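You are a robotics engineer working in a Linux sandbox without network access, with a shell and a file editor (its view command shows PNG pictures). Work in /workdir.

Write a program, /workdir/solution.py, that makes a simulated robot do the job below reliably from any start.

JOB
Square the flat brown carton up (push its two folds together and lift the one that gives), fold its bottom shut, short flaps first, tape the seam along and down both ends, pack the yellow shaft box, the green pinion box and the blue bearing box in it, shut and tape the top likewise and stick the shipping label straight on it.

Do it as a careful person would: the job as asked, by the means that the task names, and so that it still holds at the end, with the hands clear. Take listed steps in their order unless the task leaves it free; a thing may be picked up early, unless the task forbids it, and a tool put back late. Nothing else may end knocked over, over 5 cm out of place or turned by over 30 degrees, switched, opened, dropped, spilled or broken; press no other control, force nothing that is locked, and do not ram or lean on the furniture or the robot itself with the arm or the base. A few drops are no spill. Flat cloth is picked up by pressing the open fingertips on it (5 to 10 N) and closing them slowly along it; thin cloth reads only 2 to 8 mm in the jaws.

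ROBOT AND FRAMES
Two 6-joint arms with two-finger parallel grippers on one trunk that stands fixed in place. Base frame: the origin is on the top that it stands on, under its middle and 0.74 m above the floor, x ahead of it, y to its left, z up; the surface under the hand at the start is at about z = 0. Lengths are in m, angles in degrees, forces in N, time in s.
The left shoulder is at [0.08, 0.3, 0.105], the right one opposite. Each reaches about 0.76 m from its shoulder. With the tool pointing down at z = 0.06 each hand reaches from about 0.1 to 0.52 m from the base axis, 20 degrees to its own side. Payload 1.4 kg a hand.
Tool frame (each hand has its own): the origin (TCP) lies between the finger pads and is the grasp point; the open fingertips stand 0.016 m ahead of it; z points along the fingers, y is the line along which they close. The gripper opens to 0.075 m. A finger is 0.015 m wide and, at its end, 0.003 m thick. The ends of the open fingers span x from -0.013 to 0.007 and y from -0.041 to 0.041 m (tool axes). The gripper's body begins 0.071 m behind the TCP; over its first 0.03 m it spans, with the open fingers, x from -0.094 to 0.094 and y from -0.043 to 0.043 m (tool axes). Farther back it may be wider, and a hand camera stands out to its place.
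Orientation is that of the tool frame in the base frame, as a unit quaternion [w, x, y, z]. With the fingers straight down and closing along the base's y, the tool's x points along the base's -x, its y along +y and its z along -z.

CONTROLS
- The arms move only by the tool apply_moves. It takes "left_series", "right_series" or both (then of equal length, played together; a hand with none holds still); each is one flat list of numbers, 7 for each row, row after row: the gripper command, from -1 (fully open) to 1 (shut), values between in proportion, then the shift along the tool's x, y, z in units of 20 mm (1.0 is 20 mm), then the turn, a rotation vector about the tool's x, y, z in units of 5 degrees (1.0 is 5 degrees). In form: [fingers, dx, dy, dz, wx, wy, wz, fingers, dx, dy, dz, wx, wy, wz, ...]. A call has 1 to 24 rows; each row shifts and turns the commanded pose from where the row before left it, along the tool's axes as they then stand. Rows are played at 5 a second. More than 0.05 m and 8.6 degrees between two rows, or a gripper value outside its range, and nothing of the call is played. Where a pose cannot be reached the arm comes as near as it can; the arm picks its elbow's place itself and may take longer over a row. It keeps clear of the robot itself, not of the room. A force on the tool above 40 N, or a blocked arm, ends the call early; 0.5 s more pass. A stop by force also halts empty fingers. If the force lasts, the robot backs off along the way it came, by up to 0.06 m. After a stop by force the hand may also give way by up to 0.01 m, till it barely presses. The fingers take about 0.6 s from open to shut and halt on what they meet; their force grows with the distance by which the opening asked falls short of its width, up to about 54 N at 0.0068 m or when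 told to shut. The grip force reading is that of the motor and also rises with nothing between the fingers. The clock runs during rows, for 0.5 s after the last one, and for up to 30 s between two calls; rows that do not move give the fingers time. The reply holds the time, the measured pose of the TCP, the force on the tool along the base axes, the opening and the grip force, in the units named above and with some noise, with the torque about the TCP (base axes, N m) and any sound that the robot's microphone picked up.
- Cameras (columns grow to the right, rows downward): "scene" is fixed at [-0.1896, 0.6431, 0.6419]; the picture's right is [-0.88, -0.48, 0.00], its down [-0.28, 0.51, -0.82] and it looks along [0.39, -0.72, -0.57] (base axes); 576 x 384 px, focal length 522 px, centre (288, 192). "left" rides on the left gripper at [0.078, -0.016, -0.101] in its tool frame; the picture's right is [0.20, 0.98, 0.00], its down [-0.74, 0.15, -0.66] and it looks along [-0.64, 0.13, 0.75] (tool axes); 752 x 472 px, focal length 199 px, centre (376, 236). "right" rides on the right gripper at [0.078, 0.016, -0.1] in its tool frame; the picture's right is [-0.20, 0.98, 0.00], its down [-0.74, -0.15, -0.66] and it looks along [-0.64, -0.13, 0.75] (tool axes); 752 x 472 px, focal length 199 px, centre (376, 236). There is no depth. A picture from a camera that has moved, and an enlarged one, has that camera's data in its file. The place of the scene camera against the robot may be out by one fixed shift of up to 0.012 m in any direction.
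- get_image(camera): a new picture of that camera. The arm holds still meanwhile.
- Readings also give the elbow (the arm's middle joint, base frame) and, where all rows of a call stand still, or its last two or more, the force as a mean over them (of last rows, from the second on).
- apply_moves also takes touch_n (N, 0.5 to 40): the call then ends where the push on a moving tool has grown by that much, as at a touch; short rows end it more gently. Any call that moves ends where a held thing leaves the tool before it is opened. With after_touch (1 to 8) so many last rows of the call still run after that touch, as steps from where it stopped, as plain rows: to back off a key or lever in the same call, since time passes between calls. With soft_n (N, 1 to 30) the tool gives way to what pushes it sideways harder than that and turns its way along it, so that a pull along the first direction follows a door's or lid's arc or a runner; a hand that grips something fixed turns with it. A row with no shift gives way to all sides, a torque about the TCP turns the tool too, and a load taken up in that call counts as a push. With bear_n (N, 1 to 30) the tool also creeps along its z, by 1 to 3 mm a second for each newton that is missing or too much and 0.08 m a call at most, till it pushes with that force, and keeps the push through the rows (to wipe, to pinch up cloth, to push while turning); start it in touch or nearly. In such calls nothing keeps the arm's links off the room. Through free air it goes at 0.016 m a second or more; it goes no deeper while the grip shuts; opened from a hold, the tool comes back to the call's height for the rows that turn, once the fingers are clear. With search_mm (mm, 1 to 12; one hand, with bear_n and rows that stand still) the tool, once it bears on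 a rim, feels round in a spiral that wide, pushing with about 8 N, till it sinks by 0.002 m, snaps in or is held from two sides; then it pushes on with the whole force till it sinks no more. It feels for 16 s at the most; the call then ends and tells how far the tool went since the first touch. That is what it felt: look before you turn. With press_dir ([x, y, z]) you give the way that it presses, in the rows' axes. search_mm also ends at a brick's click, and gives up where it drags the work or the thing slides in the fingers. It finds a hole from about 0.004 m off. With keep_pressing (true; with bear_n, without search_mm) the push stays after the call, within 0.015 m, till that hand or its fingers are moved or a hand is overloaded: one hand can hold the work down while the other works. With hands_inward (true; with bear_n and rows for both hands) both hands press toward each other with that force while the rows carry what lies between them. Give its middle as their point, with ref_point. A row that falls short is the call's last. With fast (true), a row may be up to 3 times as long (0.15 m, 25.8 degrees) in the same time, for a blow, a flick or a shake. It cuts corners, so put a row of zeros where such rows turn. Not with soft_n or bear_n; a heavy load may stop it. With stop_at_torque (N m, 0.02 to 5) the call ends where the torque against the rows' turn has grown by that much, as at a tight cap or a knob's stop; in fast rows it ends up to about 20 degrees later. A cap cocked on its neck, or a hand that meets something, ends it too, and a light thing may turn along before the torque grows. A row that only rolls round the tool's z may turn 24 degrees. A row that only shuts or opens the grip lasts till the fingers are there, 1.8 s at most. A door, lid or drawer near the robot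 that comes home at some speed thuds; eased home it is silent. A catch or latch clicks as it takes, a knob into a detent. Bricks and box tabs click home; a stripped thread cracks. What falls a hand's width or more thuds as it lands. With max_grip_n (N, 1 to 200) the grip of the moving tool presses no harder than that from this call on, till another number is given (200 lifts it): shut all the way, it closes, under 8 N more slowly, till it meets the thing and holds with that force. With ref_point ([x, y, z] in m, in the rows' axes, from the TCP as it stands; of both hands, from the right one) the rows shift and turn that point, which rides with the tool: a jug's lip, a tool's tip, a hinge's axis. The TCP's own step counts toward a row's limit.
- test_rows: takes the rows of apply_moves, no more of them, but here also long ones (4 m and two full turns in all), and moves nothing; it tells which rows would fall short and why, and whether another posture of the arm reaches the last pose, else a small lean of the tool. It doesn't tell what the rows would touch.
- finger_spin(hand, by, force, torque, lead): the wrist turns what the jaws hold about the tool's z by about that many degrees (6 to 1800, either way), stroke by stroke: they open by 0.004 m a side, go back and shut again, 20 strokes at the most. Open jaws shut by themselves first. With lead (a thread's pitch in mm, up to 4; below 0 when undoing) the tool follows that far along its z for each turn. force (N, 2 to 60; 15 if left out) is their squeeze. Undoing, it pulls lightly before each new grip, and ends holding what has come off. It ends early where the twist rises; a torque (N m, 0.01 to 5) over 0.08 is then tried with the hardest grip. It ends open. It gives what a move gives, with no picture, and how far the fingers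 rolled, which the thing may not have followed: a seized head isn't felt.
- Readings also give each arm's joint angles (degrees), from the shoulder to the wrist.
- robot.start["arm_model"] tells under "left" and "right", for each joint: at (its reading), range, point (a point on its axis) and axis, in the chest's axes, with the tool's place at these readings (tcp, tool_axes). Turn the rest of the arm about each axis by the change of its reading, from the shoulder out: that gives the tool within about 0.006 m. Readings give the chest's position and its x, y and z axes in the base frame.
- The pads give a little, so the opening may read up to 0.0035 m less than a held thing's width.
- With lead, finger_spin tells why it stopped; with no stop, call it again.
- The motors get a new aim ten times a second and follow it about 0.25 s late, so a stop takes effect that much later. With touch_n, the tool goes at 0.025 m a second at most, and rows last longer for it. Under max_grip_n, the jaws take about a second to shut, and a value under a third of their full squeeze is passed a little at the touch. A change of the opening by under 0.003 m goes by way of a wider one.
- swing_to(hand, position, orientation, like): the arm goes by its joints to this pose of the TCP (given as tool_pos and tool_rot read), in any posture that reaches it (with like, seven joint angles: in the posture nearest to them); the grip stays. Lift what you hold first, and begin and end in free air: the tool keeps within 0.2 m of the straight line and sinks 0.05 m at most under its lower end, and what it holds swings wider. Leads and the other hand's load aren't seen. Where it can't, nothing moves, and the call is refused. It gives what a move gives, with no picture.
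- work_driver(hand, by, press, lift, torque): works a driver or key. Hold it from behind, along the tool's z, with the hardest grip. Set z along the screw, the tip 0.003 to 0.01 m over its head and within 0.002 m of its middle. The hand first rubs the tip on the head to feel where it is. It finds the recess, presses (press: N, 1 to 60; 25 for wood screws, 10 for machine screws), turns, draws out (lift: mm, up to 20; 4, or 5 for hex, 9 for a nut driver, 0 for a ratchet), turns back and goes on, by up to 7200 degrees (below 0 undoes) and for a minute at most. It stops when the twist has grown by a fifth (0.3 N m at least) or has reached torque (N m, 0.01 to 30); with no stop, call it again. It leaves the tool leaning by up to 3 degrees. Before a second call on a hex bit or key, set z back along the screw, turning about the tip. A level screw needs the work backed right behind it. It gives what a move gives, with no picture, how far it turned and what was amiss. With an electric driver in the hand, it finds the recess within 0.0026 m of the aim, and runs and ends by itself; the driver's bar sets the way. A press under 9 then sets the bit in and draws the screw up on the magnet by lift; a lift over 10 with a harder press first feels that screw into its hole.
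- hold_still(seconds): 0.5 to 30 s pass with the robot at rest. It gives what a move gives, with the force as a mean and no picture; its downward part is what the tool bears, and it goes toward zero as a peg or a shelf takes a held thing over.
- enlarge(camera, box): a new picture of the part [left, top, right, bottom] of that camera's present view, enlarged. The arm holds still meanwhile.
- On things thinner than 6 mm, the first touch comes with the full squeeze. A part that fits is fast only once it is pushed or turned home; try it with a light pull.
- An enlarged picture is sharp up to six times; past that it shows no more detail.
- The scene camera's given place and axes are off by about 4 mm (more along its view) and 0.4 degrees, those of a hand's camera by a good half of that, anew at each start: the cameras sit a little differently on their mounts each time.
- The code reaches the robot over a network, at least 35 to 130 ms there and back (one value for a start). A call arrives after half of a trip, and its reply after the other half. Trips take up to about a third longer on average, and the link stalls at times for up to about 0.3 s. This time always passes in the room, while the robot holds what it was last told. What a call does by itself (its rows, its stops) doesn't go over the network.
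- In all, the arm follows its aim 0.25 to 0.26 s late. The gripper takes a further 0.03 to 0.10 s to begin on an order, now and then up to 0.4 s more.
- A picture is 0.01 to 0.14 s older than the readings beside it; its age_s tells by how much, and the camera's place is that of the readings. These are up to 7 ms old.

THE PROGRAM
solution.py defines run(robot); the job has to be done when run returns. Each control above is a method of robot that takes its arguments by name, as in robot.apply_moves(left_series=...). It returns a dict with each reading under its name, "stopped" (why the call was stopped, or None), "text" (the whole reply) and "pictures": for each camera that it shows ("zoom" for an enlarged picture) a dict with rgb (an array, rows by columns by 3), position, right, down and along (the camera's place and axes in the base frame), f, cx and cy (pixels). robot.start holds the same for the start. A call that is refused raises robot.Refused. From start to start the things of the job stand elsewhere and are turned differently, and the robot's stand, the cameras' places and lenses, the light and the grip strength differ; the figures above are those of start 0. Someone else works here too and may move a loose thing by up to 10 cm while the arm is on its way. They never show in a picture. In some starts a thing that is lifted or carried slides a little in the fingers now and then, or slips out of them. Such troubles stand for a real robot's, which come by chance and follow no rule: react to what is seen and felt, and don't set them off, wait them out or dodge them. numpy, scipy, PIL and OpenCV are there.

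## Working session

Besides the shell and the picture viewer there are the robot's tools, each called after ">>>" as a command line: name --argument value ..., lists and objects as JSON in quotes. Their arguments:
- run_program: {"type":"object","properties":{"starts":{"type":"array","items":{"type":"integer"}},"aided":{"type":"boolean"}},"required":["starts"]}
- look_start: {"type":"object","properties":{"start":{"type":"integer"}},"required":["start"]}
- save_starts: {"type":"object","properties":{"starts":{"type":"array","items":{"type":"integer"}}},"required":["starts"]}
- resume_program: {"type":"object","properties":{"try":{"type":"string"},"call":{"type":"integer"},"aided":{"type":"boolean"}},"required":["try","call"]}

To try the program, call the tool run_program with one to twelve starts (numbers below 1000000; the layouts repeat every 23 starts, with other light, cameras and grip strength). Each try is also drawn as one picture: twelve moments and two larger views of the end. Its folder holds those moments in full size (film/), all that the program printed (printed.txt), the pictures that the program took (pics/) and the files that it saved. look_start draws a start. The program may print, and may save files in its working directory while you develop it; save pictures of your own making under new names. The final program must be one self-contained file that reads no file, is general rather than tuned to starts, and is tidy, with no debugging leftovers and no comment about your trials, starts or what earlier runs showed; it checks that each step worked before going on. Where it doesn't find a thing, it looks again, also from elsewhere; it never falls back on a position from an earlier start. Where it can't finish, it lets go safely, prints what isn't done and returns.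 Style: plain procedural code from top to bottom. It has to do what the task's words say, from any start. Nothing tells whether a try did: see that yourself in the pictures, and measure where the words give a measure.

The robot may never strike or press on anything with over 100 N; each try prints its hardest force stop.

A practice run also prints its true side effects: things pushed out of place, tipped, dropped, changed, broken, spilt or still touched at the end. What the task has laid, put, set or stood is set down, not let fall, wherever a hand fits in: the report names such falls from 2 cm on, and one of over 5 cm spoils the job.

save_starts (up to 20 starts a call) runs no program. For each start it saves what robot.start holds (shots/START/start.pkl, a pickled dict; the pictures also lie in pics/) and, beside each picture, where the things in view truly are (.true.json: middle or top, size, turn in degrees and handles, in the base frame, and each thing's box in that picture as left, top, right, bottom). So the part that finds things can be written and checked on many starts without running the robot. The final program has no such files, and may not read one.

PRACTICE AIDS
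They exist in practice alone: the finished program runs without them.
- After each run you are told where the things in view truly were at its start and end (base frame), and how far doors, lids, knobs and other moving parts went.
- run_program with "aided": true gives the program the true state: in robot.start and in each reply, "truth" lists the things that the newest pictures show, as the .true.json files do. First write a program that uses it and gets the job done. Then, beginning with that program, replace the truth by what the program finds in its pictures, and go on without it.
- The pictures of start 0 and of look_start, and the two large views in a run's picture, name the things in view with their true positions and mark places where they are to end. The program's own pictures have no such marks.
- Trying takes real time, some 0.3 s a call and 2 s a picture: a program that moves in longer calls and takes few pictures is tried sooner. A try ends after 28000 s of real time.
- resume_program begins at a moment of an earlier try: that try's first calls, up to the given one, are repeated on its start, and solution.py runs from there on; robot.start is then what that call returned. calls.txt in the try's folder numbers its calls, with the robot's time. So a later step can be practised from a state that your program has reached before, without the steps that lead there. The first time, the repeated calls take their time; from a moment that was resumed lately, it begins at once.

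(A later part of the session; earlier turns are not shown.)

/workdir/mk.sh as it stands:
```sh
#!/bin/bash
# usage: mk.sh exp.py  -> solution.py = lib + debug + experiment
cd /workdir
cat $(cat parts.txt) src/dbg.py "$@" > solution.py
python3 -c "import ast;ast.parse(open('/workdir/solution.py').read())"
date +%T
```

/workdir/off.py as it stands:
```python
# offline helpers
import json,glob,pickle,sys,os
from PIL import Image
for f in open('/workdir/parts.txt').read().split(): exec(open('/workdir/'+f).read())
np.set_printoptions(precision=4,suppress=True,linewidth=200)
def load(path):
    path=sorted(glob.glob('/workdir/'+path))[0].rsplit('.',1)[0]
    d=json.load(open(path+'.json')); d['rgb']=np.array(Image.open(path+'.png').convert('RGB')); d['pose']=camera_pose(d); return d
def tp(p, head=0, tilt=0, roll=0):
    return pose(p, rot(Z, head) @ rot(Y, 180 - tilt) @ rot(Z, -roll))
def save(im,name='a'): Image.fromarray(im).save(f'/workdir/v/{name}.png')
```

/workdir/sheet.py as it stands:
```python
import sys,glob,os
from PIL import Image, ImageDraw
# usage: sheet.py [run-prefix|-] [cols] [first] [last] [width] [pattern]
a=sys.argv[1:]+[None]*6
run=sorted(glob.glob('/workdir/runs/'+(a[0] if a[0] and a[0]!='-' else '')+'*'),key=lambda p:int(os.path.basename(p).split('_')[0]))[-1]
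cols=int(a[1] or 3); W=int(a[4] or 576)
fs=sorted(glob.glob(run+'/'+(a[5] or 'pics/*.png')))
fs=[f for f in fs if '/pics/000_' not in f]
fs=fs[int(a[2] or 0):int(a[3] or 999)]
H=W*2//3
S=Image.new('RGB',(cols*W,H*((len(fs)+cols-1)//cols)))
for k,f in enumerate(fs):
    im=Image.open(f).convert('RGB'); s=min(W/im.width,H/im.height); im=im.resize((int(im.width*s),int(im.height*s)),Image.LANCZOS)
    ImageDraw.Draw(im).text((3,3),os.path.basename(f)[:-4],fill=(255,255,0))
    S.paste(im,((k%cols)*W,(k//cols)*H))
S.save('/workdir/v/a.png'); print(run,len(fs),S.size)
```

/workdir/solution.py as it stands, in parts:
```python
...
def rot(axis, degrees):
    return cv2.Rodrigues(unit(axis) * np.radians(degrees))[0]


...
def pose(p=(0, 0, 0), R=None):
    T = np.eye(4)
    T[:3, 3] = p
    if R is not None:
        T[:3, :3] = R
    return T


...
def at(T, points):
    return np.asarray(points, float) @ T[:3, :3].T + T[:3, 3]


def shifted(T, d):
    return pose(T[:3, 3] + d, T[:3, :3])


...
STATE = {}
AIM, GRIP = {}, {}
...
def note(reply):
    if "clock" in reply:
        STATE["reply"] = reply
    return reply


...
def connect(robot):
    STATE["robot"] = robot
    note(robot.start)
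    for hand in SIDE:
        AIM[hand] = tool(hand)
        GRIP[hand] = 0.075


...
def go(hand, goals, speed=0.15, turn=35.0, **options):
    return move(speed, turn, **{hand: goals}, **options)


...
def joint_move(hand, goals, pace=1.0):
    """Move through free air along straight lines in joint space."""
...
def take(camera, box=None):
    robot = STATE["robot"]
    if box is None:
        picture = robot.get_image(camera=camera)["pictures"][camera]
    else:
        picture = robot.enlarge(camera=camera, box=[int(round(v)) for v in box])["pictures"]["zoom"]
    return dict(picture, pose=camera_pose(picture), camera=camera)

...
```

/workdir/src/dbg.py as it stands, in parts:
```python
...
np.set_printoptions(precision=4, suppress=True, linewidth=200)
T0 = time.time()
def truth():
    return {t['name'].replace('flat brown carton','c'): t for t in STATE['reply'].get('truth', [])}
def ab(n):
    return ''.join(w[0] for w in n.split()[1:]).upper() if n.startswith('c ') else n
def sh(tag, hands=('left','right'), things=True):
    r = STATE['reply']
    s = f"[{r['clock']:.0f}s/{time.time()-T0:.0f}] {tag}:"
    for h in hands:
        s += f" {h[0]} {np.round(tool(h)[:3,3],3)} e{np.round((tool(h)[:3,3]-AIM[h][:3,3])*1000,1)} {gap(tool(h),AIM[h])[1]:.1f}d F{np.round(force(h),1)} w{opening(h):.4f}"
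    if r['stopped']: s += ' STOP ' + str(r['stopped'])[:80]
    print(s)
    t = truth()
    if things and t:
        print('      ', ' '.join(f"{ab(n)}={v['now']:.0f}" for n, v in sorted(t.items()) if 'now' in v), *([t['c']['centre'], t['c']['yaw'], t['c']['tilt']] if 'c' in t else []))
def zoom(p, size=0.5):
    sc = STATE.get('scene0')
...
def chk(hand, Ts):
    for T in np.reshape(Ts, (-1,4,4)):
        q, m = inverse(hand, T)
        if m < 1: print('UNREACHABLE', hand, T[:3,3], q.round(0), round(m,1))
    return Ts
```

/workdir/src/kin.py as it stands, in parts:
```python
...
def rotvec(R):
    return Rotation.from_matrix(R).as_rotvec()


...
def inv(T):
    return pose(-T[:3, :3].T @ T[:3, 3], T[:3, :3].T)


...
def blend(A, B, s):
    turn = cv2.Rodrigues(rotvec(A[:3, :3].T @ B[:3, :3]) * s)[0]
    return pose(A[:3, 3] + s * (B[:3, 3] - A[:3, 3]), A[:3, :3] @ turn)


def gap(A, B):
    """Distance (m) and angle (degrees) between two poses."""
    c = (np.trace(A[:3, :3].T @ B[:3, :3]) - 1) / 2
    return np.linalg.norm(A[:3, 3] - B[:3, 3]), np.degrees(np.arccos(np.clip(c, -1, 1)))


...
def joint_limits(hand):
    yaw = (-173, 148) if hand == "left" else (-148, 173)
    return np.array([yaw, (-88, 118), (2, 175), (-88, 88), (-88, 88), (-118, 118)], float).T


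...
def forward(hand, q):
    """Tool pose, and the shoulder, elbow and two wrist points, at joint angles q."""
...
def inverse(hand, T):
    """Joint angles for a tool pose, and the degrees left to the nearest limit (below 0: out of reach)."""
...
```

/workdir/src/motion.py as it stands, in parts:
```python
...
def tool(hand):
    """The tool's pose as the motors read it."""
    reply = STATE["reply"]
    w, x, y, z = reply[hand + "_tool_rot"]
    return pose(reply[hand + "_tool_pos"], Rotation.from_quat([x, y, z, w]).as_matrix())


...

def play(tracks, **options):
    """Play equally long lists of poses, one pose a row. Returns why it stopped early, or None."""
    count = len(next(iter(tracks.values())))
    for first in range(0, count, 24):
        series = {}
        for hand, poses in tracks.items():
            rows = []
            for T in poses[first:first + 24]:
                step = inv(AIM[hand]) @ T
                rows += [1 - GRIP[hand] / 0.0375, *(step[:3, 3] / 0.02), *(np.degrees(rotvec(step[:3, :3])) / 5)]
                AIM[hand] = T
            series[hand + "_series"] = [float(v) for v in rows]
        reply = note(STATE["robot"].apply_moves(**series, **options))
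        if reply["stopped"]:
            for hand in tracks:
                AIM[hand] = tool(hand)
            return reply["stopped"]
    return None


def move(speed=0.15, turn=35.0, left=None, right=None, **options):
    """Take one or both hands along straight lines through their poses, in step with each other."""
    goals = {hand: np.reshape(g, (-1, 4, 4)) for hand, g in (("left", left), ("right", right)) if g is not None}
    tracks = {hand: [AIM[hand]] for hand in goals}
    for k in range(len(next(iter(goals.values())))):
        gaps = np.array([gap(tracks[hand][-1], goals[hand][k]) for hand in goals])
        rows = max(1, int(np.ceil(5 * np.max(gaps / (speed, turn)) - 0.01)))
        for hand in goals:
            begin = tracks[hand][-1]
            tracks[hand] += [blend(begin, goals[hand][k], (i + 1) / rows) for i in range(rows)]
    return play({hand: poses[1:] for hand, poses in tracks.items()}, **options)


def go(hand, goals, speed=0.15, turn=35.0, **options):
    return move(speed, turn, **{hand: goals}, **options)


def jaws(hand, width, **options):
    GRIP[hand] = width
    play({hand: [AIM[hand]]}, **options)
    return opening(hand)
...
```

View /workdir/v/a.png

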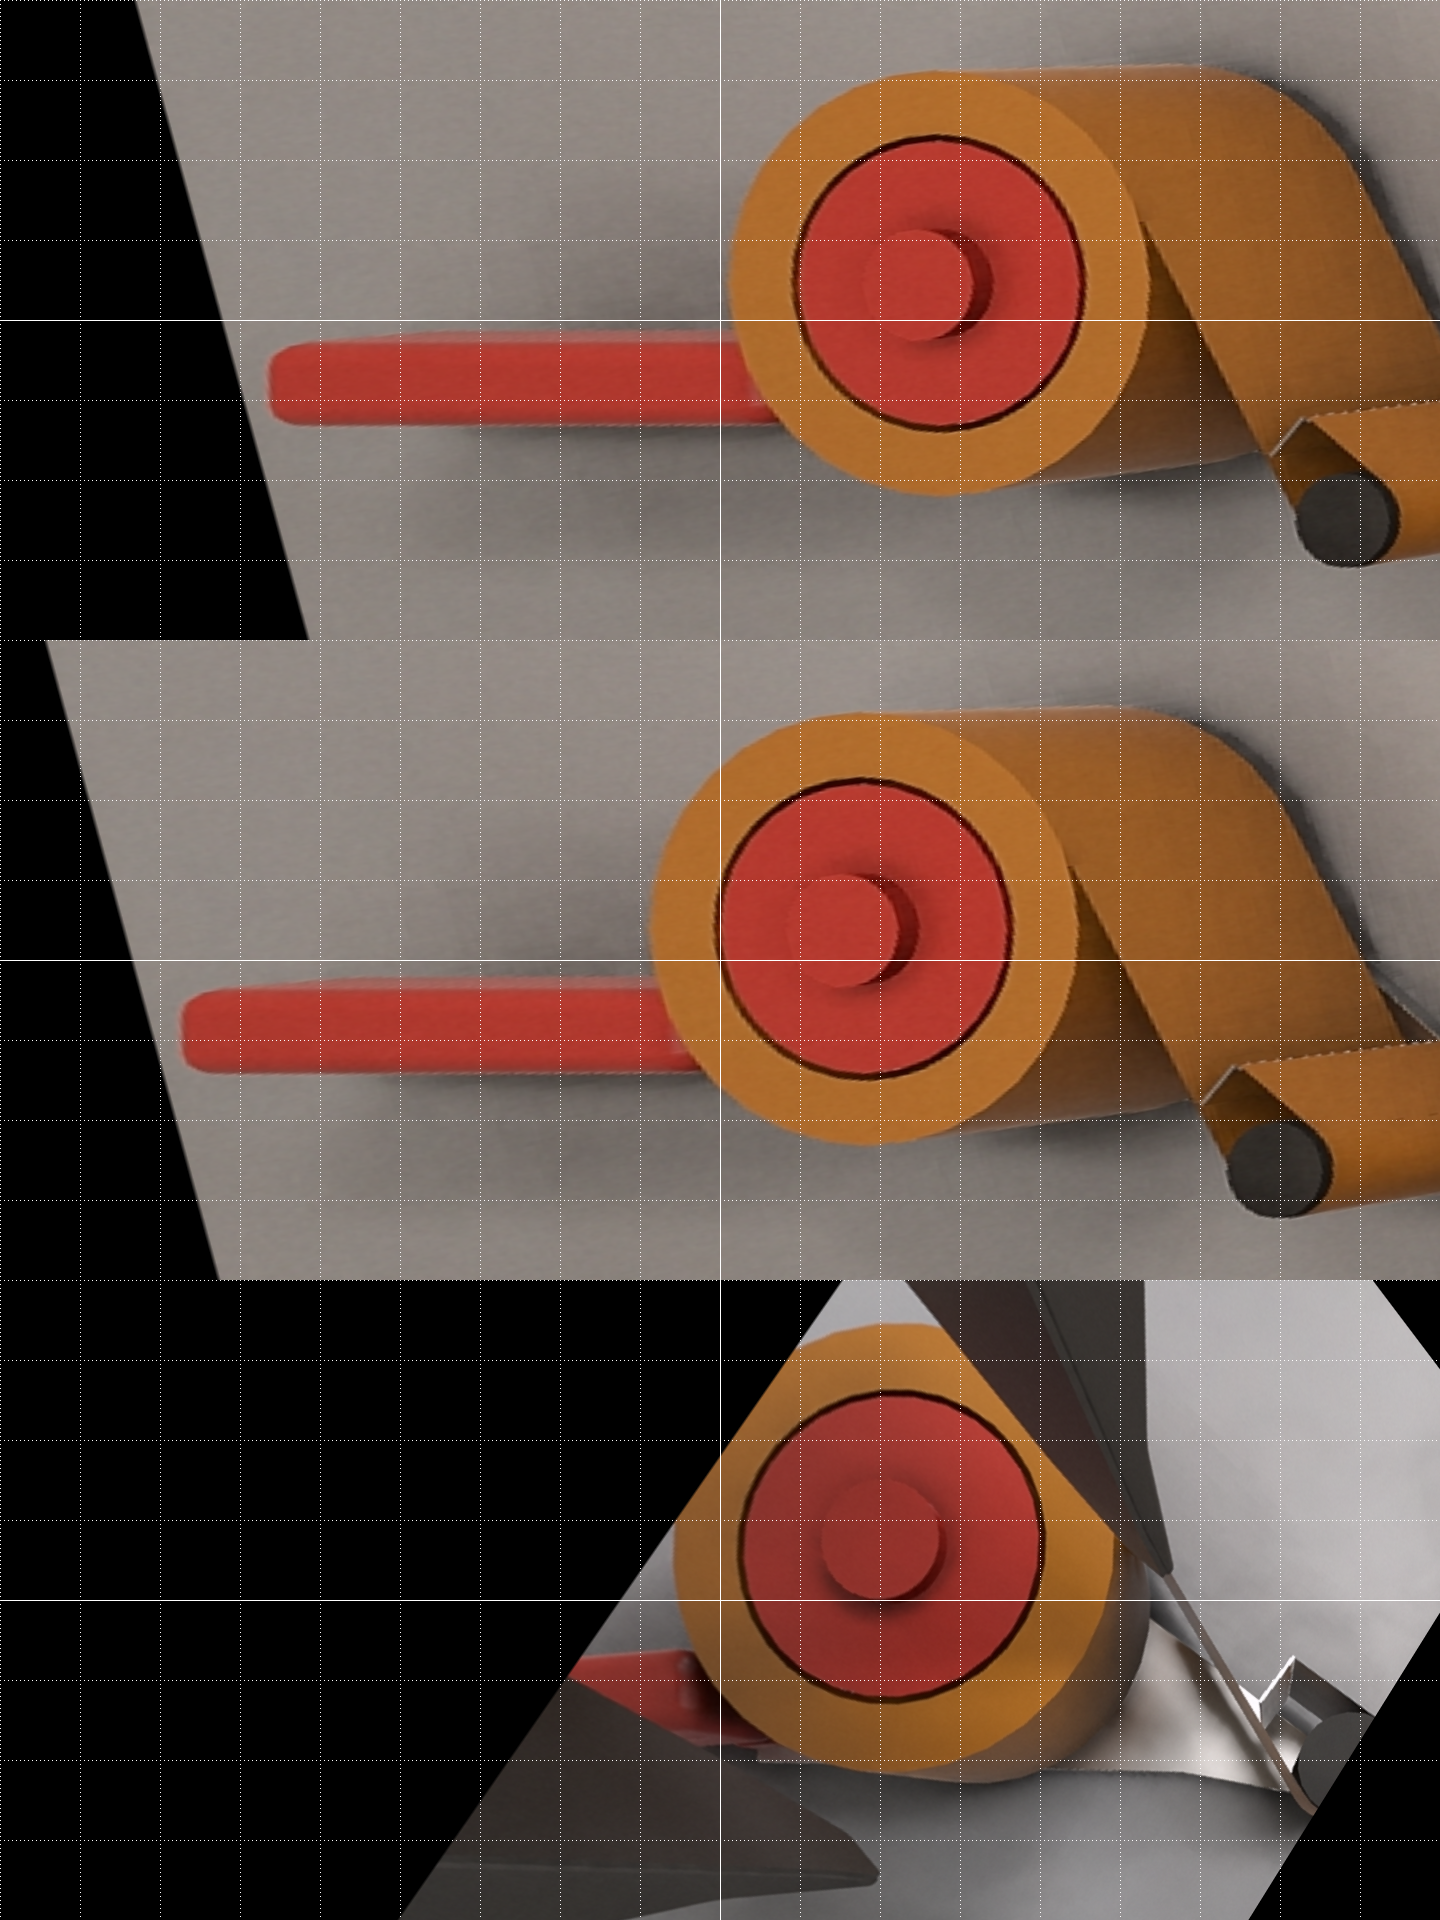

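```bash
cd /workdir
cat >> src/dbg.py <<'EOF'
def extra():
    r = STATE['reply']
    print('   extra', {k: v for k, v in r.items() if k not in ('truth','text','pictures','clock','stopped') and not k.startswith(('left_','right_','chest'))})
EOF
cat > exp/e2.py <<'EOF'
def run(robot):
    connect(robot)
    c=truth()['c']; C=pose([*c['centre'][:2],0],rot(Z,c['yaw']))
    u,v=C[:3,0],C[:3,1]
    GRIP['right']=0.0; GRIP['left']=0.05
    def tip(p,R): return pose(p-R@[-0.003,0,0.016],R)
    Rb=tp([0,0,0],80,58,-90)[:3,:3]
    B=tip(at(C,[-0.128,0,0.002]),Rb)
    joint_move('right',chk('right',[shifted(B,[0,-0.01,0.08])]))
    go('right',shifted(B,[0,-0.01,0.02]));sh('b')
    go('right',shifted(B,[0,-0.01,-0.02]),0.025,touch_n=5);sh('b touch');extra()
    go('right',shifted(AIM['right'],[0,0.01,0]),0.025);sh('b in')
    Rp=tp([0,0,0],90,-15,0)[:3,:3]
    P=tip(at(C,[0.31,0,0.002]),Rp)
    joint_move('left',chk('left',[shifted(P,[0,0,0.06])]))
    go('left',shifted(P,[0,0,0.02]));sh('p')
    go('left',shifted(P,[0,0,-0.02]),0.025,touch_n=5);sh('p touch')
    go('left',shifted(AIM['left'],[0,0,0.003]));sh('p up')
    go('left',shifted(AIM['left'],[0,-0.04,0]),0.025,touch_n=8);sh('p in')
    take('left');take('right')
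    p0=at(AIM['left'],[-0.003,0,0.016]); hinge=at(C,[0.12,0,0.004]); r0=(p0-hinge)@u; print('r0',r0)
    def arc(a,r,lean=-15,off=0): 
        return tip(hinge+r*(np.cos(np.radians(a))*u+np.sin(np.radians(a))*Z)+off*(np.sin(np.radians(a))*u-np.cos(np.radians(a))*Z),tp([0,0,0],90,lean,0)[:3,:3])
    go('left',chk('left',[arc(4,r0-0.002),arc(10,r0-0.004)]),0.03);sh('10')
    zoom(at(C,[0.08,0,0.05]),0.6)
    go('left',chk('left',[arc(20,r0-0.01),arc(30,r0-0.015)]),0.05);sh('30')
    go('left',chk('left',[arc(45,0.15,-15,0.008),arc(60,0.145,-15,0.008)]),0.05);sh('60')
    zoom(at(C,[0.08,0,0.05]),0.6)
    for a in (75,90,105,120):
        go('left',chk('left',[arc(a,0.14,-20,0.008)]),0.05);sh(str(a))
        if a in(90,120): zoom(at(C,[0.08,0,0.05]),0.6)
        go('left',chk('left',[arc(a-35,0.14,-20,0.008)]),0.08);sh('back')
    note(robot.hold_still(seconds=5));sh('wait')
    zoom(at(C,[0.08,0,0.05]),0.6)
EOF
./mk.sh exp/e2.py
```

```text
22:32:58
```

>>> run_program --starts '[10]' --aided true

```text
start 10: the program ran to its end; ended at 43 s after 28 calls; force stops 0; side effects: none; picture: runs/006_start10/film.png
truly, at the start (base frame, m): flat brown carton middle [0.235, 0.155, 0.002], turned 90.0 degrees; yellow shaft box middle [0.13, -0.134, 0.017], turned -11.0 degrees; flat brown carton inside top [0.28, 0.155, 0.089], turned 90.0 degrees; green pinion box middle [0.375, -0.13, 0.015], turned 85.0 degrees; blue bearing box middle [0.262, -0.043, 0.01], turned -55.0 degrees; shipping label middle [0.092, 0.55, 0.075], turned 90.0 degrees; flat brown carton back bottom flap middle [0.329, 0.325, 0.012], turned to 0.0 degrees (shut 90.0, open 0.0); flat brown carton front bottom flap middle [0.329, 0.155, 0.002], turned to 0.0 degrees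 (shut 90.0, open 0.0); flat brown carton back wall middle [0.235, 0.325, 0.012], turned to 178.0 degrees (shut 90.0, open 0.0); flat brown carton left bottom flap middle [0.325, 0.12, 0.009], turned to 0.0 degrees (shut 90.0, open 0.0); flat brown carton left wall middle [0.235, 0.12, 0.009], turned to 2.0 degrees (shut 90.0, open 0.0); flat brown carton back top flap middle [0.141, 0.325, 0.012], turned to 0.0 degrees (shut 90.0, open 0.0); flat brown carton front top flap middle [0.141, 0.155, 0.002], turned to 0.0 degrees (shut 90.0, open 0.0); flat brown carton left top flap middle [0.145, 0.12, 0.009], turned to 0.0 degrees (shut 90.0, open 0.0); red tape gun middle [0.28, 0.636, 0.029], turned -82.0 degrees; label feeder middle [0.059, 0.55, 0.038], turned 90.0 degrees
truly, at the end (base frame, m): flat brown carton middle [0.235, 0.155, 0.002], turned 90.0 degrees; yellow shaft box middle [0.13, -0.134, 0.017], turned -11.0 degrees; flat brown carton inside top [0.28, 0.155, 0.089], turned 90.0 degrees; green pinion box middle [0.299, -0.159, 0.015], turned 90.0 degrees; blue bearing box middle [0.262, -0.043, 0.01], turned -55.0 degrees; shipping label middle [0.092, 0.55, 0.075], turned 90.0 degrees; flat brown carton left wall middle [0.235, 0.12, 0.009], turned to 2.0 degrees (shut 90.0, open 0.0); flat brown carton left top flap middle [0.145, 0.12, 0.009], turned to 0.0 degrees (shut 90.0, open 0.0); flat brown carton left bottom flap middle [0.325, 0.12, 0.009], turned to 0.0 degrees (shut 90.0, open 0.0); flat brown carton back wall middle [0.235, 0.325, 0.012], turned to 178.0 degrees (shut 90.0, open 0.0); flat brown carton front top flap middle [0.141, 0.155, 0.002], turned to 0.0 degrees (shut 90.0, open 0.0); flat brown carton back bottom flap middle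 [0.329, 0.325, 0.012], turned to 0.0 degrees (shut 90.0, open 0.0); flat brown carton front bottom flap middle [0.329, 0.155, 0.002], turned to 0.0 degrees (shut 90.0, open 0.0); flat brown carton back top flap middle [0.141, 0.325, 0.012], turned to 0.0 degrees (shut 90.0, open 0.0); label feeder middle [0.059, 0.55, 0.038], turned 90.0 degrees; red tape gun middle [0.281, 0.636, 0.029], turned -82.0 degrees
truly, parts that move: flat brown carton back bottom flap turns from 90 (shut) to 0 (open) degrees: 0 at the start, 0 to 0 on the way, 0 at the end; flat brown carton front bottom flap turns from 90 (shut) to 0 (open) degrees: 0 at the start, 0 to 0 on the way, 0 at the end; flat brown carton back wall turns from 90 (shut) to 0 (open) degrees: 178 at the start, 178 to 178 on the way, 178 at the end; flat brown carton left bottom flap turns from 90 (shut) to 0 (open) degrees: 0 at the start, 0 to 0 on the way, 0 at the end; flat brown carton left wall turns from 90 (shut) to 0 (open) degrees: 2 at the start, 2 to 2 on the way, 2 at the end; flat brown carton back top flap turns from 90 (shut) to 0 (open) degrees: 0 at the start, 0 to 0 on the way, 0 at the end; flat brown carton front top flap turns from 90 (shut) to 0 (open) degrees: 0 at the start, 0 to 0 on the way, 0 at the end; flat brown carton left top flap turns from 90 (shut) to 0 (open) degrees: 0 at the start, 0 to 0 on the way, 0 at the end
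TF=0 LW=2 [0.235, 0.155, 0.002] 90.0 0
UNREACHABLE left [0.235  0.3216 0.1532] [ 34. -10. 113.  88. -16.  54.] -0.3
[22s/34] 75: l [0.236 0.33  0.149] e[ 1.3  8.  -4.6] 1.8d F[1.  0.6 1. ] w0.0500 r [0.229 0.013 0.017] e[-3.  -2.3  0.4] 0.4d F[-0.5  0.1  1. ] w0.0000
       BBF=0 BTF=0 BW=178 FBF=0 FTF=0 LBF=0 LTF=0 LW=2 [0.235, 0.155, 0.002] 90.0 0
[23s/37] back: l [0.234 0.395 0.104] e[-1.3  5.4  0.2] 1.2d F[-1.2 -1.6 -1. ] w0.0500 r [0.229 0.013 0.017] e[-3.  -2.2  0.4] 0.4d F[ 0.6 -0.1  0.4] w0.0000
       BBF=0 BTF=0 BW=178 FBF=0 FTF=0 LBF=0 LTF=0 LW=2 [0.235, 0.155, 0.002] 90.0 0
UNREACHABLE left [0.235  0.2857 0.1601] [ 26. -15. 115.  88. -18.  63.] -0.3
[26s/41] 90: l [0.236 0.292 0.154] e[ 1.5  6.6 -6.3] 1.5d F[ 0.2  0.6 -0.3] w0.0500 r [0.229 0.013 0.017] e[-3.  -2.2  0.4] 0.4d F[ 0.5  0.3 -0.5] w0.0000
       BBF=0 BTF=0 BW=178 FBF=0 FTF=0 LBF=0 LTF=0 LW=2 [0.235, 0.155, 0.002] 90.0 0
[28s/44] back: l [0.235 0.369 0.128] e[-0.2  4.8 -2.3] 1.2d F[-0.3 -3.  -2.6] w0.0500 r [0.229 0.013 0.017] e[-3.  -2.2  0.4] 0.4d F[-0.3  0.1  0.1] w0.0000
       BBF=0 BTF=0 BW=178 FBF=0 FTF=0 LBF=0 LTF=0 LW=2 [0.235, 0.155, 0.002] 90.0 0
[31s/49] 105: l [0.235 0.256 0.152] e[ 0.3  7.4 -5.7] 1.5d F[0.4 1.2 0.8] w0.0500 r [0.229 0.013 0.017] e[-3.  -2.2  0.4] 0.4d F[ 0.3  0.5 -0.2] w0.0000
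       BBF=0 BTF=0 BW=178 FBF=0 FTF=0 LBF=0 LTF=0 LW=2 [0.235, 0.155, 0.002] 90.0 0
UNREACHABLE left [0.235  0.3331 0.1489] [ 37.  -8. 113.  88. -16.  51.] 0.3
[33s/51] back: l [0.236 0.34  0.145] e[ 0.5  6.7 -3.8] 1.1d F[1.6 1.1 0.3] w0.0500 r [0.229 0.013 0.017] e[-3.  -2.2  0.4] 0.4d F[ 0.2 -0.2 -0.5] w0.0000
       BBF=0 BTF=0 BW=178 FBF=0 FTF=0 LBF=0 LTF=0 LW=2 [0.235, 0.155, 0.002] 90.0 0
[36s/54] 120: l [0.236 0.222 0.14 ] e[ 0.8  7.4 -5.2] 1.6d F[-1.8  1.3 -1. ] w0.0500 r [0.229 0.013 0.017] e[-2.9 -2.3  0.5] 0.4d F[-0.4  0.6 -0.2] w0.0000
       BBF=0 BTF=0 BW=178 FBF=0 FTF=0 LBF=0 LTF=0 LW=2 [0.235, 0.155, 0.002] 90.0 0
UNREACHABLE left [0.235  0.2978 0.1588] [ 29. -13. 114.  89. -17.  60.] -0.6
[38s/58] back: l [0.237 0.302 0.154] e[ 2.4  4.7 -5. ] 1.1d F[-1.  -1.  -1.3] w0.0500 r [0.229 0.013 0.017] e[-3.  -2.2  0.4] 0.4d F[ 0.  -0.7  0.3] w0.0000
       BBF=0 BTF=0 BW=178 FBF=0 FTF=0 LBF=0 LTF=0 LW=2 [0.235, 0.155, 0.002] 90.0 0
[43s/63] wait: l [0.238 0.302 0.154] e[ 2.6  4.7 -4.9] 1.0d F[-0.4 -0.7 -0.5] w0.0500 r [0.229 0.013 0.017] e[-3.  -2.2  0.5] 0.4d F[-0.  -0.   0.1] w0.0000
       BBF=0 BTF=0 BW=178 FBF=0 FTF=0 LBF=0 LTF=0 LW=2 [0.235, 0.155, 0.002] 90.0 0
```

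```bash
cd /workdir; cat > pr.sh <<'EOF'
#!/bin/bash
cd /workdir; d=$(ls -d runs/$1* | sort -t/ -k2 -n | tail -1); echo $d; cat $d/printed.txt
EOF
chmod +x pr.sh; ./pr.sh; python3 sheet.py - 3
```

```text
runs/006_start10
[4s/6] b: l [0.399 0.296 0.115] e[ 0.1 -0.2  0. ] 0.1d F[ 0.2  0.1 -1. ] w0.0749 r [0.231 0.004 0.033] e[ 1.1 -0.7  2.2] 0.3d F[1.2 0.6 0.6] w0.0000
       BBF=0 BTF=0 BW=178 FBF=0 FTF=0 LBF=0 LTF=0 LW=2 [0.235, 0.155, 0.002] 90.0 0
[5s/7] b touch: l [0.399 0.296 0.115] e[ 0.1 -0.4  0. ] 0.1d F[ 0.2 -0.2 -0.3] w0.0749 r [0.232 0.006 0.016] e[0. 0. 0.] 0.0d F[1.7 0.6 1.1] w0.0000 STOP stopped in row 5 (right hand): the force on the tool changed by as much as was a
       BBF=0 BTF=0 BW=178 FBF=0 FTF=0 LBF=0 LTF=0 LW=2 [0.235, 0.155, 0.002] 90.0 0
   extra {"right joints allow a turn about the tool's z of": [50.0, -190.0], 'stopped in row 5 (right hand)': "the force on the tool changed by as much as was asked; the commanded pose now lies on the row's line, as far along as the tool got"}
[6s/9] b in: l [0.399 0.296 0.115] e[ 0.1 -0.4  0. ] 0.1d F[-0.1  0.3  0. ] w0.0749 r [0.228 0.013 0.016] e[-3.2 -2.2  0.3] 0.5d F[-1.  -1.2  0.2] w0.0000
       BBF=0 BTF=0 BW=178 FBF=0 FTF=0 LBF=0 LTF=0 LW=2 [0.235, 0.155, 0.002] 90.0 0
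[10s/14] p: l [0.237 0.466 0.046] e[ 2.3 -0.3  7.8] 1.0d F[ 0.7 -0.4  4. ] w0.0500 r [0.229 0.013 0.017] e[-3.1 -2.1  0.4] 0.4d F[ 0.  -0.1  0.7] w0.0000
       BBF=0 BTF=0 BW=178 FBF=0 FTF=0 LBF=0 LTF=0 LW=2 [0.235, 0.155, 0.002] 90.0 0
[11s/15] p touch: l [0.237 0.465 0.046] e[0. 0. 0.] 0.0d F[1.9 2.  0.2] w0.0500 r [0.229 0.013 0.017] e[-2.9 -2.3  0.5] 0.4d F[-0.2  0.5  0. ] w0.0000 STOP stopped in row 1 (left hand): the force on the tool changed by as much as was as
       BBF=0 BTF=0 BW=178 FBF=0 FTF=0 LBF=0 LTF=0 LW=2 [0.235, 0.155, 0.002] 90.0 0
[12s/16] p up: l [0.236 0.464 0.048] e[-0.8 -0.5 -1.7] 0.4d F[1.1 0.3 0.5] w0.0500 r [0.229 0.013 0.017] e[-2.9 -2.3  0.4] 0.4d F[ 0.2 -0.4 -0.5] w0.0000
       BBF=0 BTF=0 BW=178 FBF=0 FTF=0 LBF=0 LTF=0 LW=2 [0.235, 0.155, 0.002] 90.0 0
[14s/20] p in: l [0.234 0.427 0.049] e[-2.6  2.4 -0.4] 1.2d F[-1.7 -0.7  0.8] w0.0500 r [0.229 0.013 0.017] e[-2.9 -2.3  0.4] 0.4d F[0.4 0.6 0.1] w0.0000
       BBF=0 BTF=0 BW=178 FBF=0 FTF=0 LBF=0 LTF=0 LW=2 [0.235, 0.155, 0.002] 90.0 0
r0 0.148301083115494
[16s/25] 10: l [0.233 0.419 0.044] e[-2.1  0.7 -0.9] 1.1d F[-0.2  0.9 -1.3] w0.0500 r [0.229 0.013 0.017] e[-2.9 -2.3  0.4] 0.4d F[-0.1  0.8 -0.3] w0.0000
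       BBF=0 BTF=0 BW=178 FBF=0 FTF=0 LBF=0 LTF=0 LW=2 [0.235, 0.155, 0.002] 90.0 0
[18s/28] 30: l [0.233 0.395 0.084] e[-2.2  3.6 -2.7] 1.4d F[-0.1  0.3 -1.5] w0.0500 r [0.229 0.013 0.017] e[-2.9 -2.3  0.4] 0.4d F[ 0.3  0.8 -0.2] w0.0000
       BBF=0 BTF=0 BW=178 FBF=0 FTF=0 LBF=0 LTF=0 LW=2 [0.235, 0.155, 0.002] 90.0 0
[20s/31] 60: l [0.235 0.358 0.14 ] e[ 0.   2.8 -1.8] 1.4d F[-0.3 -0.6 -0.5] w0.0500 r [0.229 0.013 0.017] e[-3.  -2.3  0.4] 0.4d F[ 0.7 -0.7 -0.3] w0.0000
       BBF=0 BTF=0 BW=178 FBF=0 FTF=0 LBF=0 LTF=0 LW=2 [0.235, 0.155, 0.002] 90.0 0
UNREACHABLE left [0.235  0.3216 0.1532] [ 34. -10. 113.  88. -16.  54.] -0.3
[22s/34] 75: l [0.236 0.33  0.149] e[ 1.3  8.  -4.6] 1.8d F[1.  0.6 1. ] w0.0500 r [0.229 0.013 0.017] e[-3.  -2.3  0.4] 0.4d F[-0.5  0.1  1. ] w0.0000
       BBF=0 BTF=0 BW=178 FBF=0 FTF=0 LBF=0 LTF=0 LW=2 [0.235, 0.155, 0.002] 90.0 0
[23s/37] back: l [0.234 0.395 0.104] e[-1.3  5.4  0.2] 1.2d F[-1.2 -1.6 -1. ] w0.0500 r [0.229 0.013 0.017] e[-3.  -2.2  0.4] 0.4d F[ 0.6 -0.1  0.4] w0.0000
       BBF=0 BTF=0 BW=178 FBF=0 FTF=0 LBF=0 LTF=0 LW=2 [0.235, 0.155, 0.002] 90.0 0
UNREACHABLE left [0.235  0.2857 0.1601] [ 26. -15. 115.  88. -18.  63.] -0.3
[26s/41] 90: l [0.236 0.292 0.154] e[ 1.5  6.6 -6.3] 1.5d F[ 0.2  0.6 -0.3] w0.0500 r [0.229 0.013 0.017] e[-3.  -2.2  0.4] 0.4d F[ 0.5  0.3 -0.5] w0.0000
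       BBF=0 BTF=0 BW=178 FBF=0 FTF=0 LBF=0 LTF=0 LW=2 [0.235, 0.155, 0.002] 90.0 0
[28s/44] back: l [0.235 0.369 0.128] e[-0.2  4.8 -2.3] 1.2d F[-0.3 -3.  -2.6] w0.0500 r [0.229 0.013 0.017] e[-3.  -2.2  0.4] 0.4d F[-0.3  0.1  0.1] w0.0000
       BBF=0 BTF=0 BW=178 FBF=0 FTF=0 LBF=0 LTF=0 LW=2 [0.235, 0.155, 0.002] 90.0 0
[31s/49] 105: l [0.235 0.256 0.152] e[ 0.3  7.4 -5.7] 1.5d F[0.4 1.2 0.8] w0.0500 r [0.229 0.013 0.017] e[-3.  -2.2  0.4] 0.4d F[ 0.3  0.5 -0.2] w0.0000
       BBF=0 BTF=0 BW=178 FBF=0 FTF=0 LBF=0 LTF=0 LW=2 [0.235, 0.155, 0.002] 90.0 0
UNREACHABLE left [0.235  0.3331 0.1489] [ 37.  -8. 113.  88. -16.  51.] 0.3
[33s/51] back: l [0.236 0.34  0.145] e[ 0.5  6.7 -3.8] 1.1d F[1.6 1.1 0.3] w0.0500 r [0.229 0.013 0.017] e[-3.  -2.2  0.4] 0.4d F[ 0.2 -0.2 -0.5] w0.0000
       BBF=0 BTF=0 BW=178 FBF=0 FTF=0 LBF=0 LTF=0 LW=2 [0.235, 0.155, 0.002] 90.0 0
[36s/54] 120: l [0.236 0.222 0.14 ] e[ 0.8  7.4 -5.2] 1.6d F[-1.8  1.3 -1. ] w0.0500 r [0.229 0.013 0.017] e[-2.9 -2.3  0.5] 0.4d F[-0.4  0.6 -0.2] w0.0000
       BBF=0 BTF=0 BW=178 FBF=0 FTF=0 LBF=0 LTF=0 LW=2 [0.235, 0.155, 0.002] 90.0 0
UNREACHABLE left [0.235  0.2978 0.1588] [ 29. -13. 114.  89. -17.  60.] -0.6
[38s/58] back: l [0.237 0.302 0.154] e[ 2.4  4.7 -5. ] 1.1d F[-1.  -1.  -1.3] w0.0500 r [0.229 0.013 0.017] e[-3.  -2.2  0.4] 0.4d F[ 0.  -0.7  0.3] w0.0000
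       BBF=0 BTF=0 BW=178 FBF=0 FTF=0 LBF=0 LTF=0 LW=2 [0.235, 0.155, 0.002] 90.0 0
[43s/63] wait: l [0.238 0.302 0.154] e[ 2.6  4.7 -4.9] 1.0d F[-0.4 -0.7 -0.5] w0.0500 r [0.229 0.013 0.017] e[-3.  -2.2  0.5] 0.4d F[-0.  -0.   0.1] w0.0000
       BBF=0 BTF=0 BW=178 FBF=0 FTF=0 LBF=0 LTF=0 LW=2 [0.235, 0.155, 0.002] 90.0 0
/workdir/runs/006_start10 7 (1728, 1152)
```

View /workdir/v/a.png

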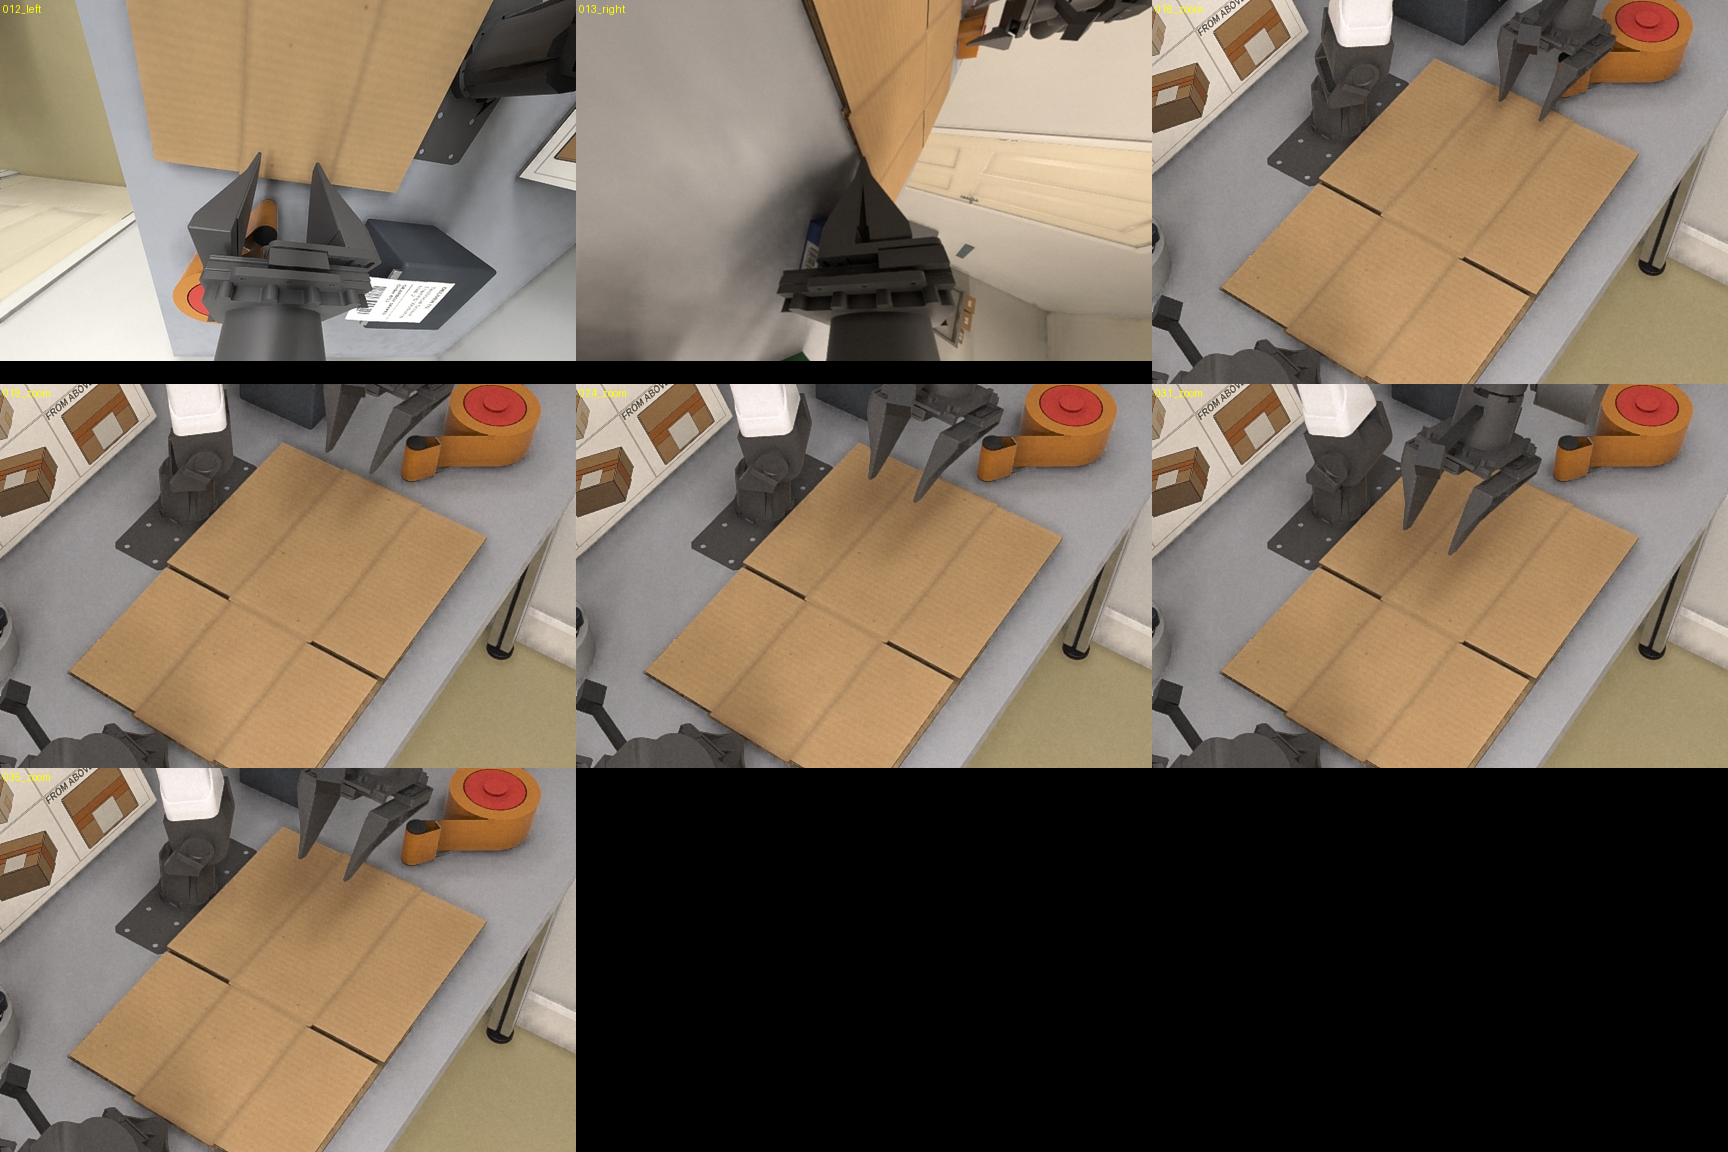

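```bash
cd /workdir; python3 - <<'EOF'
s=open('src/motion.py').read()
old=s[s.index('def play('):s.index('def move(')]
new='''def play(tracks, **options):
    """Play equally long lists of poses, one pose a row. Returns why it stopped early, or None."""
    count = len(next(iter(tracks.values())))
    for first in range(0, count, 24):
        series, paths = {}, {}
        for hand, poses in tracks.items():
            paths[hand] = [AIM[hand]] + [reachable(hand, T) for T in poses[first:first + 24]]
            rows = []
            for A, B in zip(paths[hand], paths[hand][1:]):
                step = inv(A) @ B
                rows += [1 - GRIP[hand] / 0.0375, *(step[:3, 3] / 0.02), *(np.degrees(rotvec(step[:3, :3])) / 5)]
            series[hand + "_series"] = [float(v) for v in rows]
        reply = note(STATE["robot"].apply_moves(**series, **options))
        for hand, path in paths.items():
            AIM[hand] = aim_after_stop(hand, path, reply["stopped"]) if reply["stopped"] else path[-1]
        if reply["stopped"]:
            return reply["stopped"]
    return None


def reachable(hand, T):
    """The pose itself, or the one that the joints' limits allow in its stead."""
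    q, margin = inverse(hand, T)
    if margin >= 0.5:
        return T
    print("clipped", hand, T[:3, 3].round(3), q.round(0), round(margin, 1))  # DBG
    low, high = joint_limits(hand)
    return forward(hand, np.clip(q, np.maximum(low + 0.6, [-999, -999, 24, -999, -999, -999]), high - 0.6))[0]


def aim_after_stop(hand, path, why):
    """Where the commanded pose lies after a call was ended early."""
    row = re.search(r"row (\\d+)", why)
    here = tool(hand)
    if not row or "row's line" not in why:
        return here
    k = min(int(row.group(1)), len(path) - 1)
    along = [blend(path[i - 1], path[i], s) for i in range(max(1, k - 2), k + 1) for s in np.linspace(0, 1, 21)]
    return min(along, key=lambda T: np.hypot(*(np.array(gap(T, here)) * (1, 0.001))))


'''
open('src/motion.py','w').write(s.replace(old,new))
s=open('src/kin.py').read()
open('src/kin.py','w').write('import re\n\n'+s)
s=open('src/dbg.py').read()
s=s.replace("T0 = time.time()\n","""T0 = time.time()
import builtins
def print(*a):
    with open('log.txt', 'a') as f: builtins.print(*a, file=f)
""")
s=s.replace("str(r['stopped'])[:80]","str(r['stopped'])[11:34]+'..'+str(r['stopped'])[45:70]").replace("    print(s)\n    t = truth()\n    if things and t:\n        print('      ', ","    t = truth()\n    if not (things and t): print(s)\n    else:\n        print(s, '|', ").replace("if 'now' in v)","if 'now' in v and abs(v['now'])>0.6)")
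open('src/dbg.py','w').write(s)
EOF
sed -i 's#cat $d/printed.txt#cat $d/printed.txt $d/log.txt#' pr.sh
cat > exp/e2.py <<'EOF'
def tip(p,R): return pose(p-R@[-0.003,0,0.016],R)
def run(robot):
    connect(robot)
    L,R=['left'],['right']
    c=truth()['c inside']; C=pose([c['top'][0]-0.045,c['top'][1],0],rot(Z,c['yaw']))
    u,v=C[:3,0],C[:3,1]
    D=tip(at(C,[0.1,0,0.014]),tp([0,0,0],0,0,0)[:3,:3])
    joint_move('left',[shifted(D,[0,0,0.02])]);sh('d',L)
    go('left',shifted(D,[0,0,-0.02]),0.025,touch_n=4);sh('d touch',L)
    go('left',shifted(AIM['left'],[0,0,-0.004]),0.025);sh('d press',L)
    go('left',shifted(AIM['left'],[0.01,-0.09,0]),0.05);sh('d drag',L)
    go('left',shifted(AIM['left'],[0,0.05,0.1]));sh('d up',L)
    c=truth()['c inside']; C=pose([c['top'][0],c['top'][1],0],rot(Z,c['yaw']))@pose([0,0.045,0]); print(c)
    u,v=C[:3,0],C[:3,1]
    GRIP['right']=0.0; GRIP['left']=0.05
    Rb=tp([0,0,0],80,58,-90)[:3,:3]
    B=tip(at(C,[-0.128,0,0.002]),Rb)
    joint_move('right',chk('right',[shifted(B,[0,-0.01,0.08])]))
    go('right',shifted(B,[0,-0.01,0.02]))
    go('right',shifted(B,[0,-0.01,-0.02]),0.025,touch_n=5);sh('b touch',R)
    go('right',shifted(AIM['right'],[0,0.01,-0.002]),0.025);sh('b in',R)
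    Rp=tp([0,0,0],90,-15,0)[:3,:3]
    P=tip(at(C,[0.31,0,0.002]),Rp)
    joint_move('left',chk('left',[shifted(P,[0,0,0.06])]))
    go('left',shifted(P,[0,0,0.02]))
    go('left',shifted(P,[0,0,-0.02]),0.025,touch_n=5);sh('p touch',L)
    go('left',shifted(AIM['left'],[0,0,0.003]))
    go('left',shifted(AIM['left'],[0,-0.04,0]),0.025,touch_n=8);sh('p in')
    take('left');take('right')
    p0=at(AIM['left'],[-0.003,0,0.016]); hinge=at(C,[0.12,0,0.004]); r0=(p0-hinge)@u; print('r0',r0)
    def arc(a,r,lean=-15,off=0): 
        return tip(hinge+r*(np.cos(np.radians(a))*u+np.sin(np.radians(a))*Z)+off*(np.sin(np.radians(a))*u-np.cos(np.radians(a))*Z),rot(Y,-min(a/10,5))@tp([0,0,0],90,lean,0)[:3,:3])
    go('left',chk('left',[arc(4,r0-0.004),arc(10,r0-0.006)]),0.03);sh('10',L)
    zoom(at(C,[0.08,0,0.05]),0.6)
    go('left',chk('left',[arc(20,r0-0.01),arc(30,r0-0.015)]),0.05);sh('30',L)
    go('left',chk('left',[arc(45,0.15,-15,0.008),arc(60,0.145,-15,0.008)]),0.05);sh('60',L)
    for a in (75,90,105,120):
        go('left',chk('left',[arc(a,0.14,-20,0.008)]),0.05);sh(str(a),L)
        if a in(90,120): zoom(at(C,[0.08,0,0.05]),0.6)
        go('left',chk('left',[arc(a-35,0.14,-20,0.008)]),0.08);sh('back',L)
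    note(robot.hold_still(seconds=5));sh('wait')
    zoom(at(C,[0.08,0,0.05]),0.6)
EOF
./mk.sh exp/e2.py
```

```text
22:35:19
```

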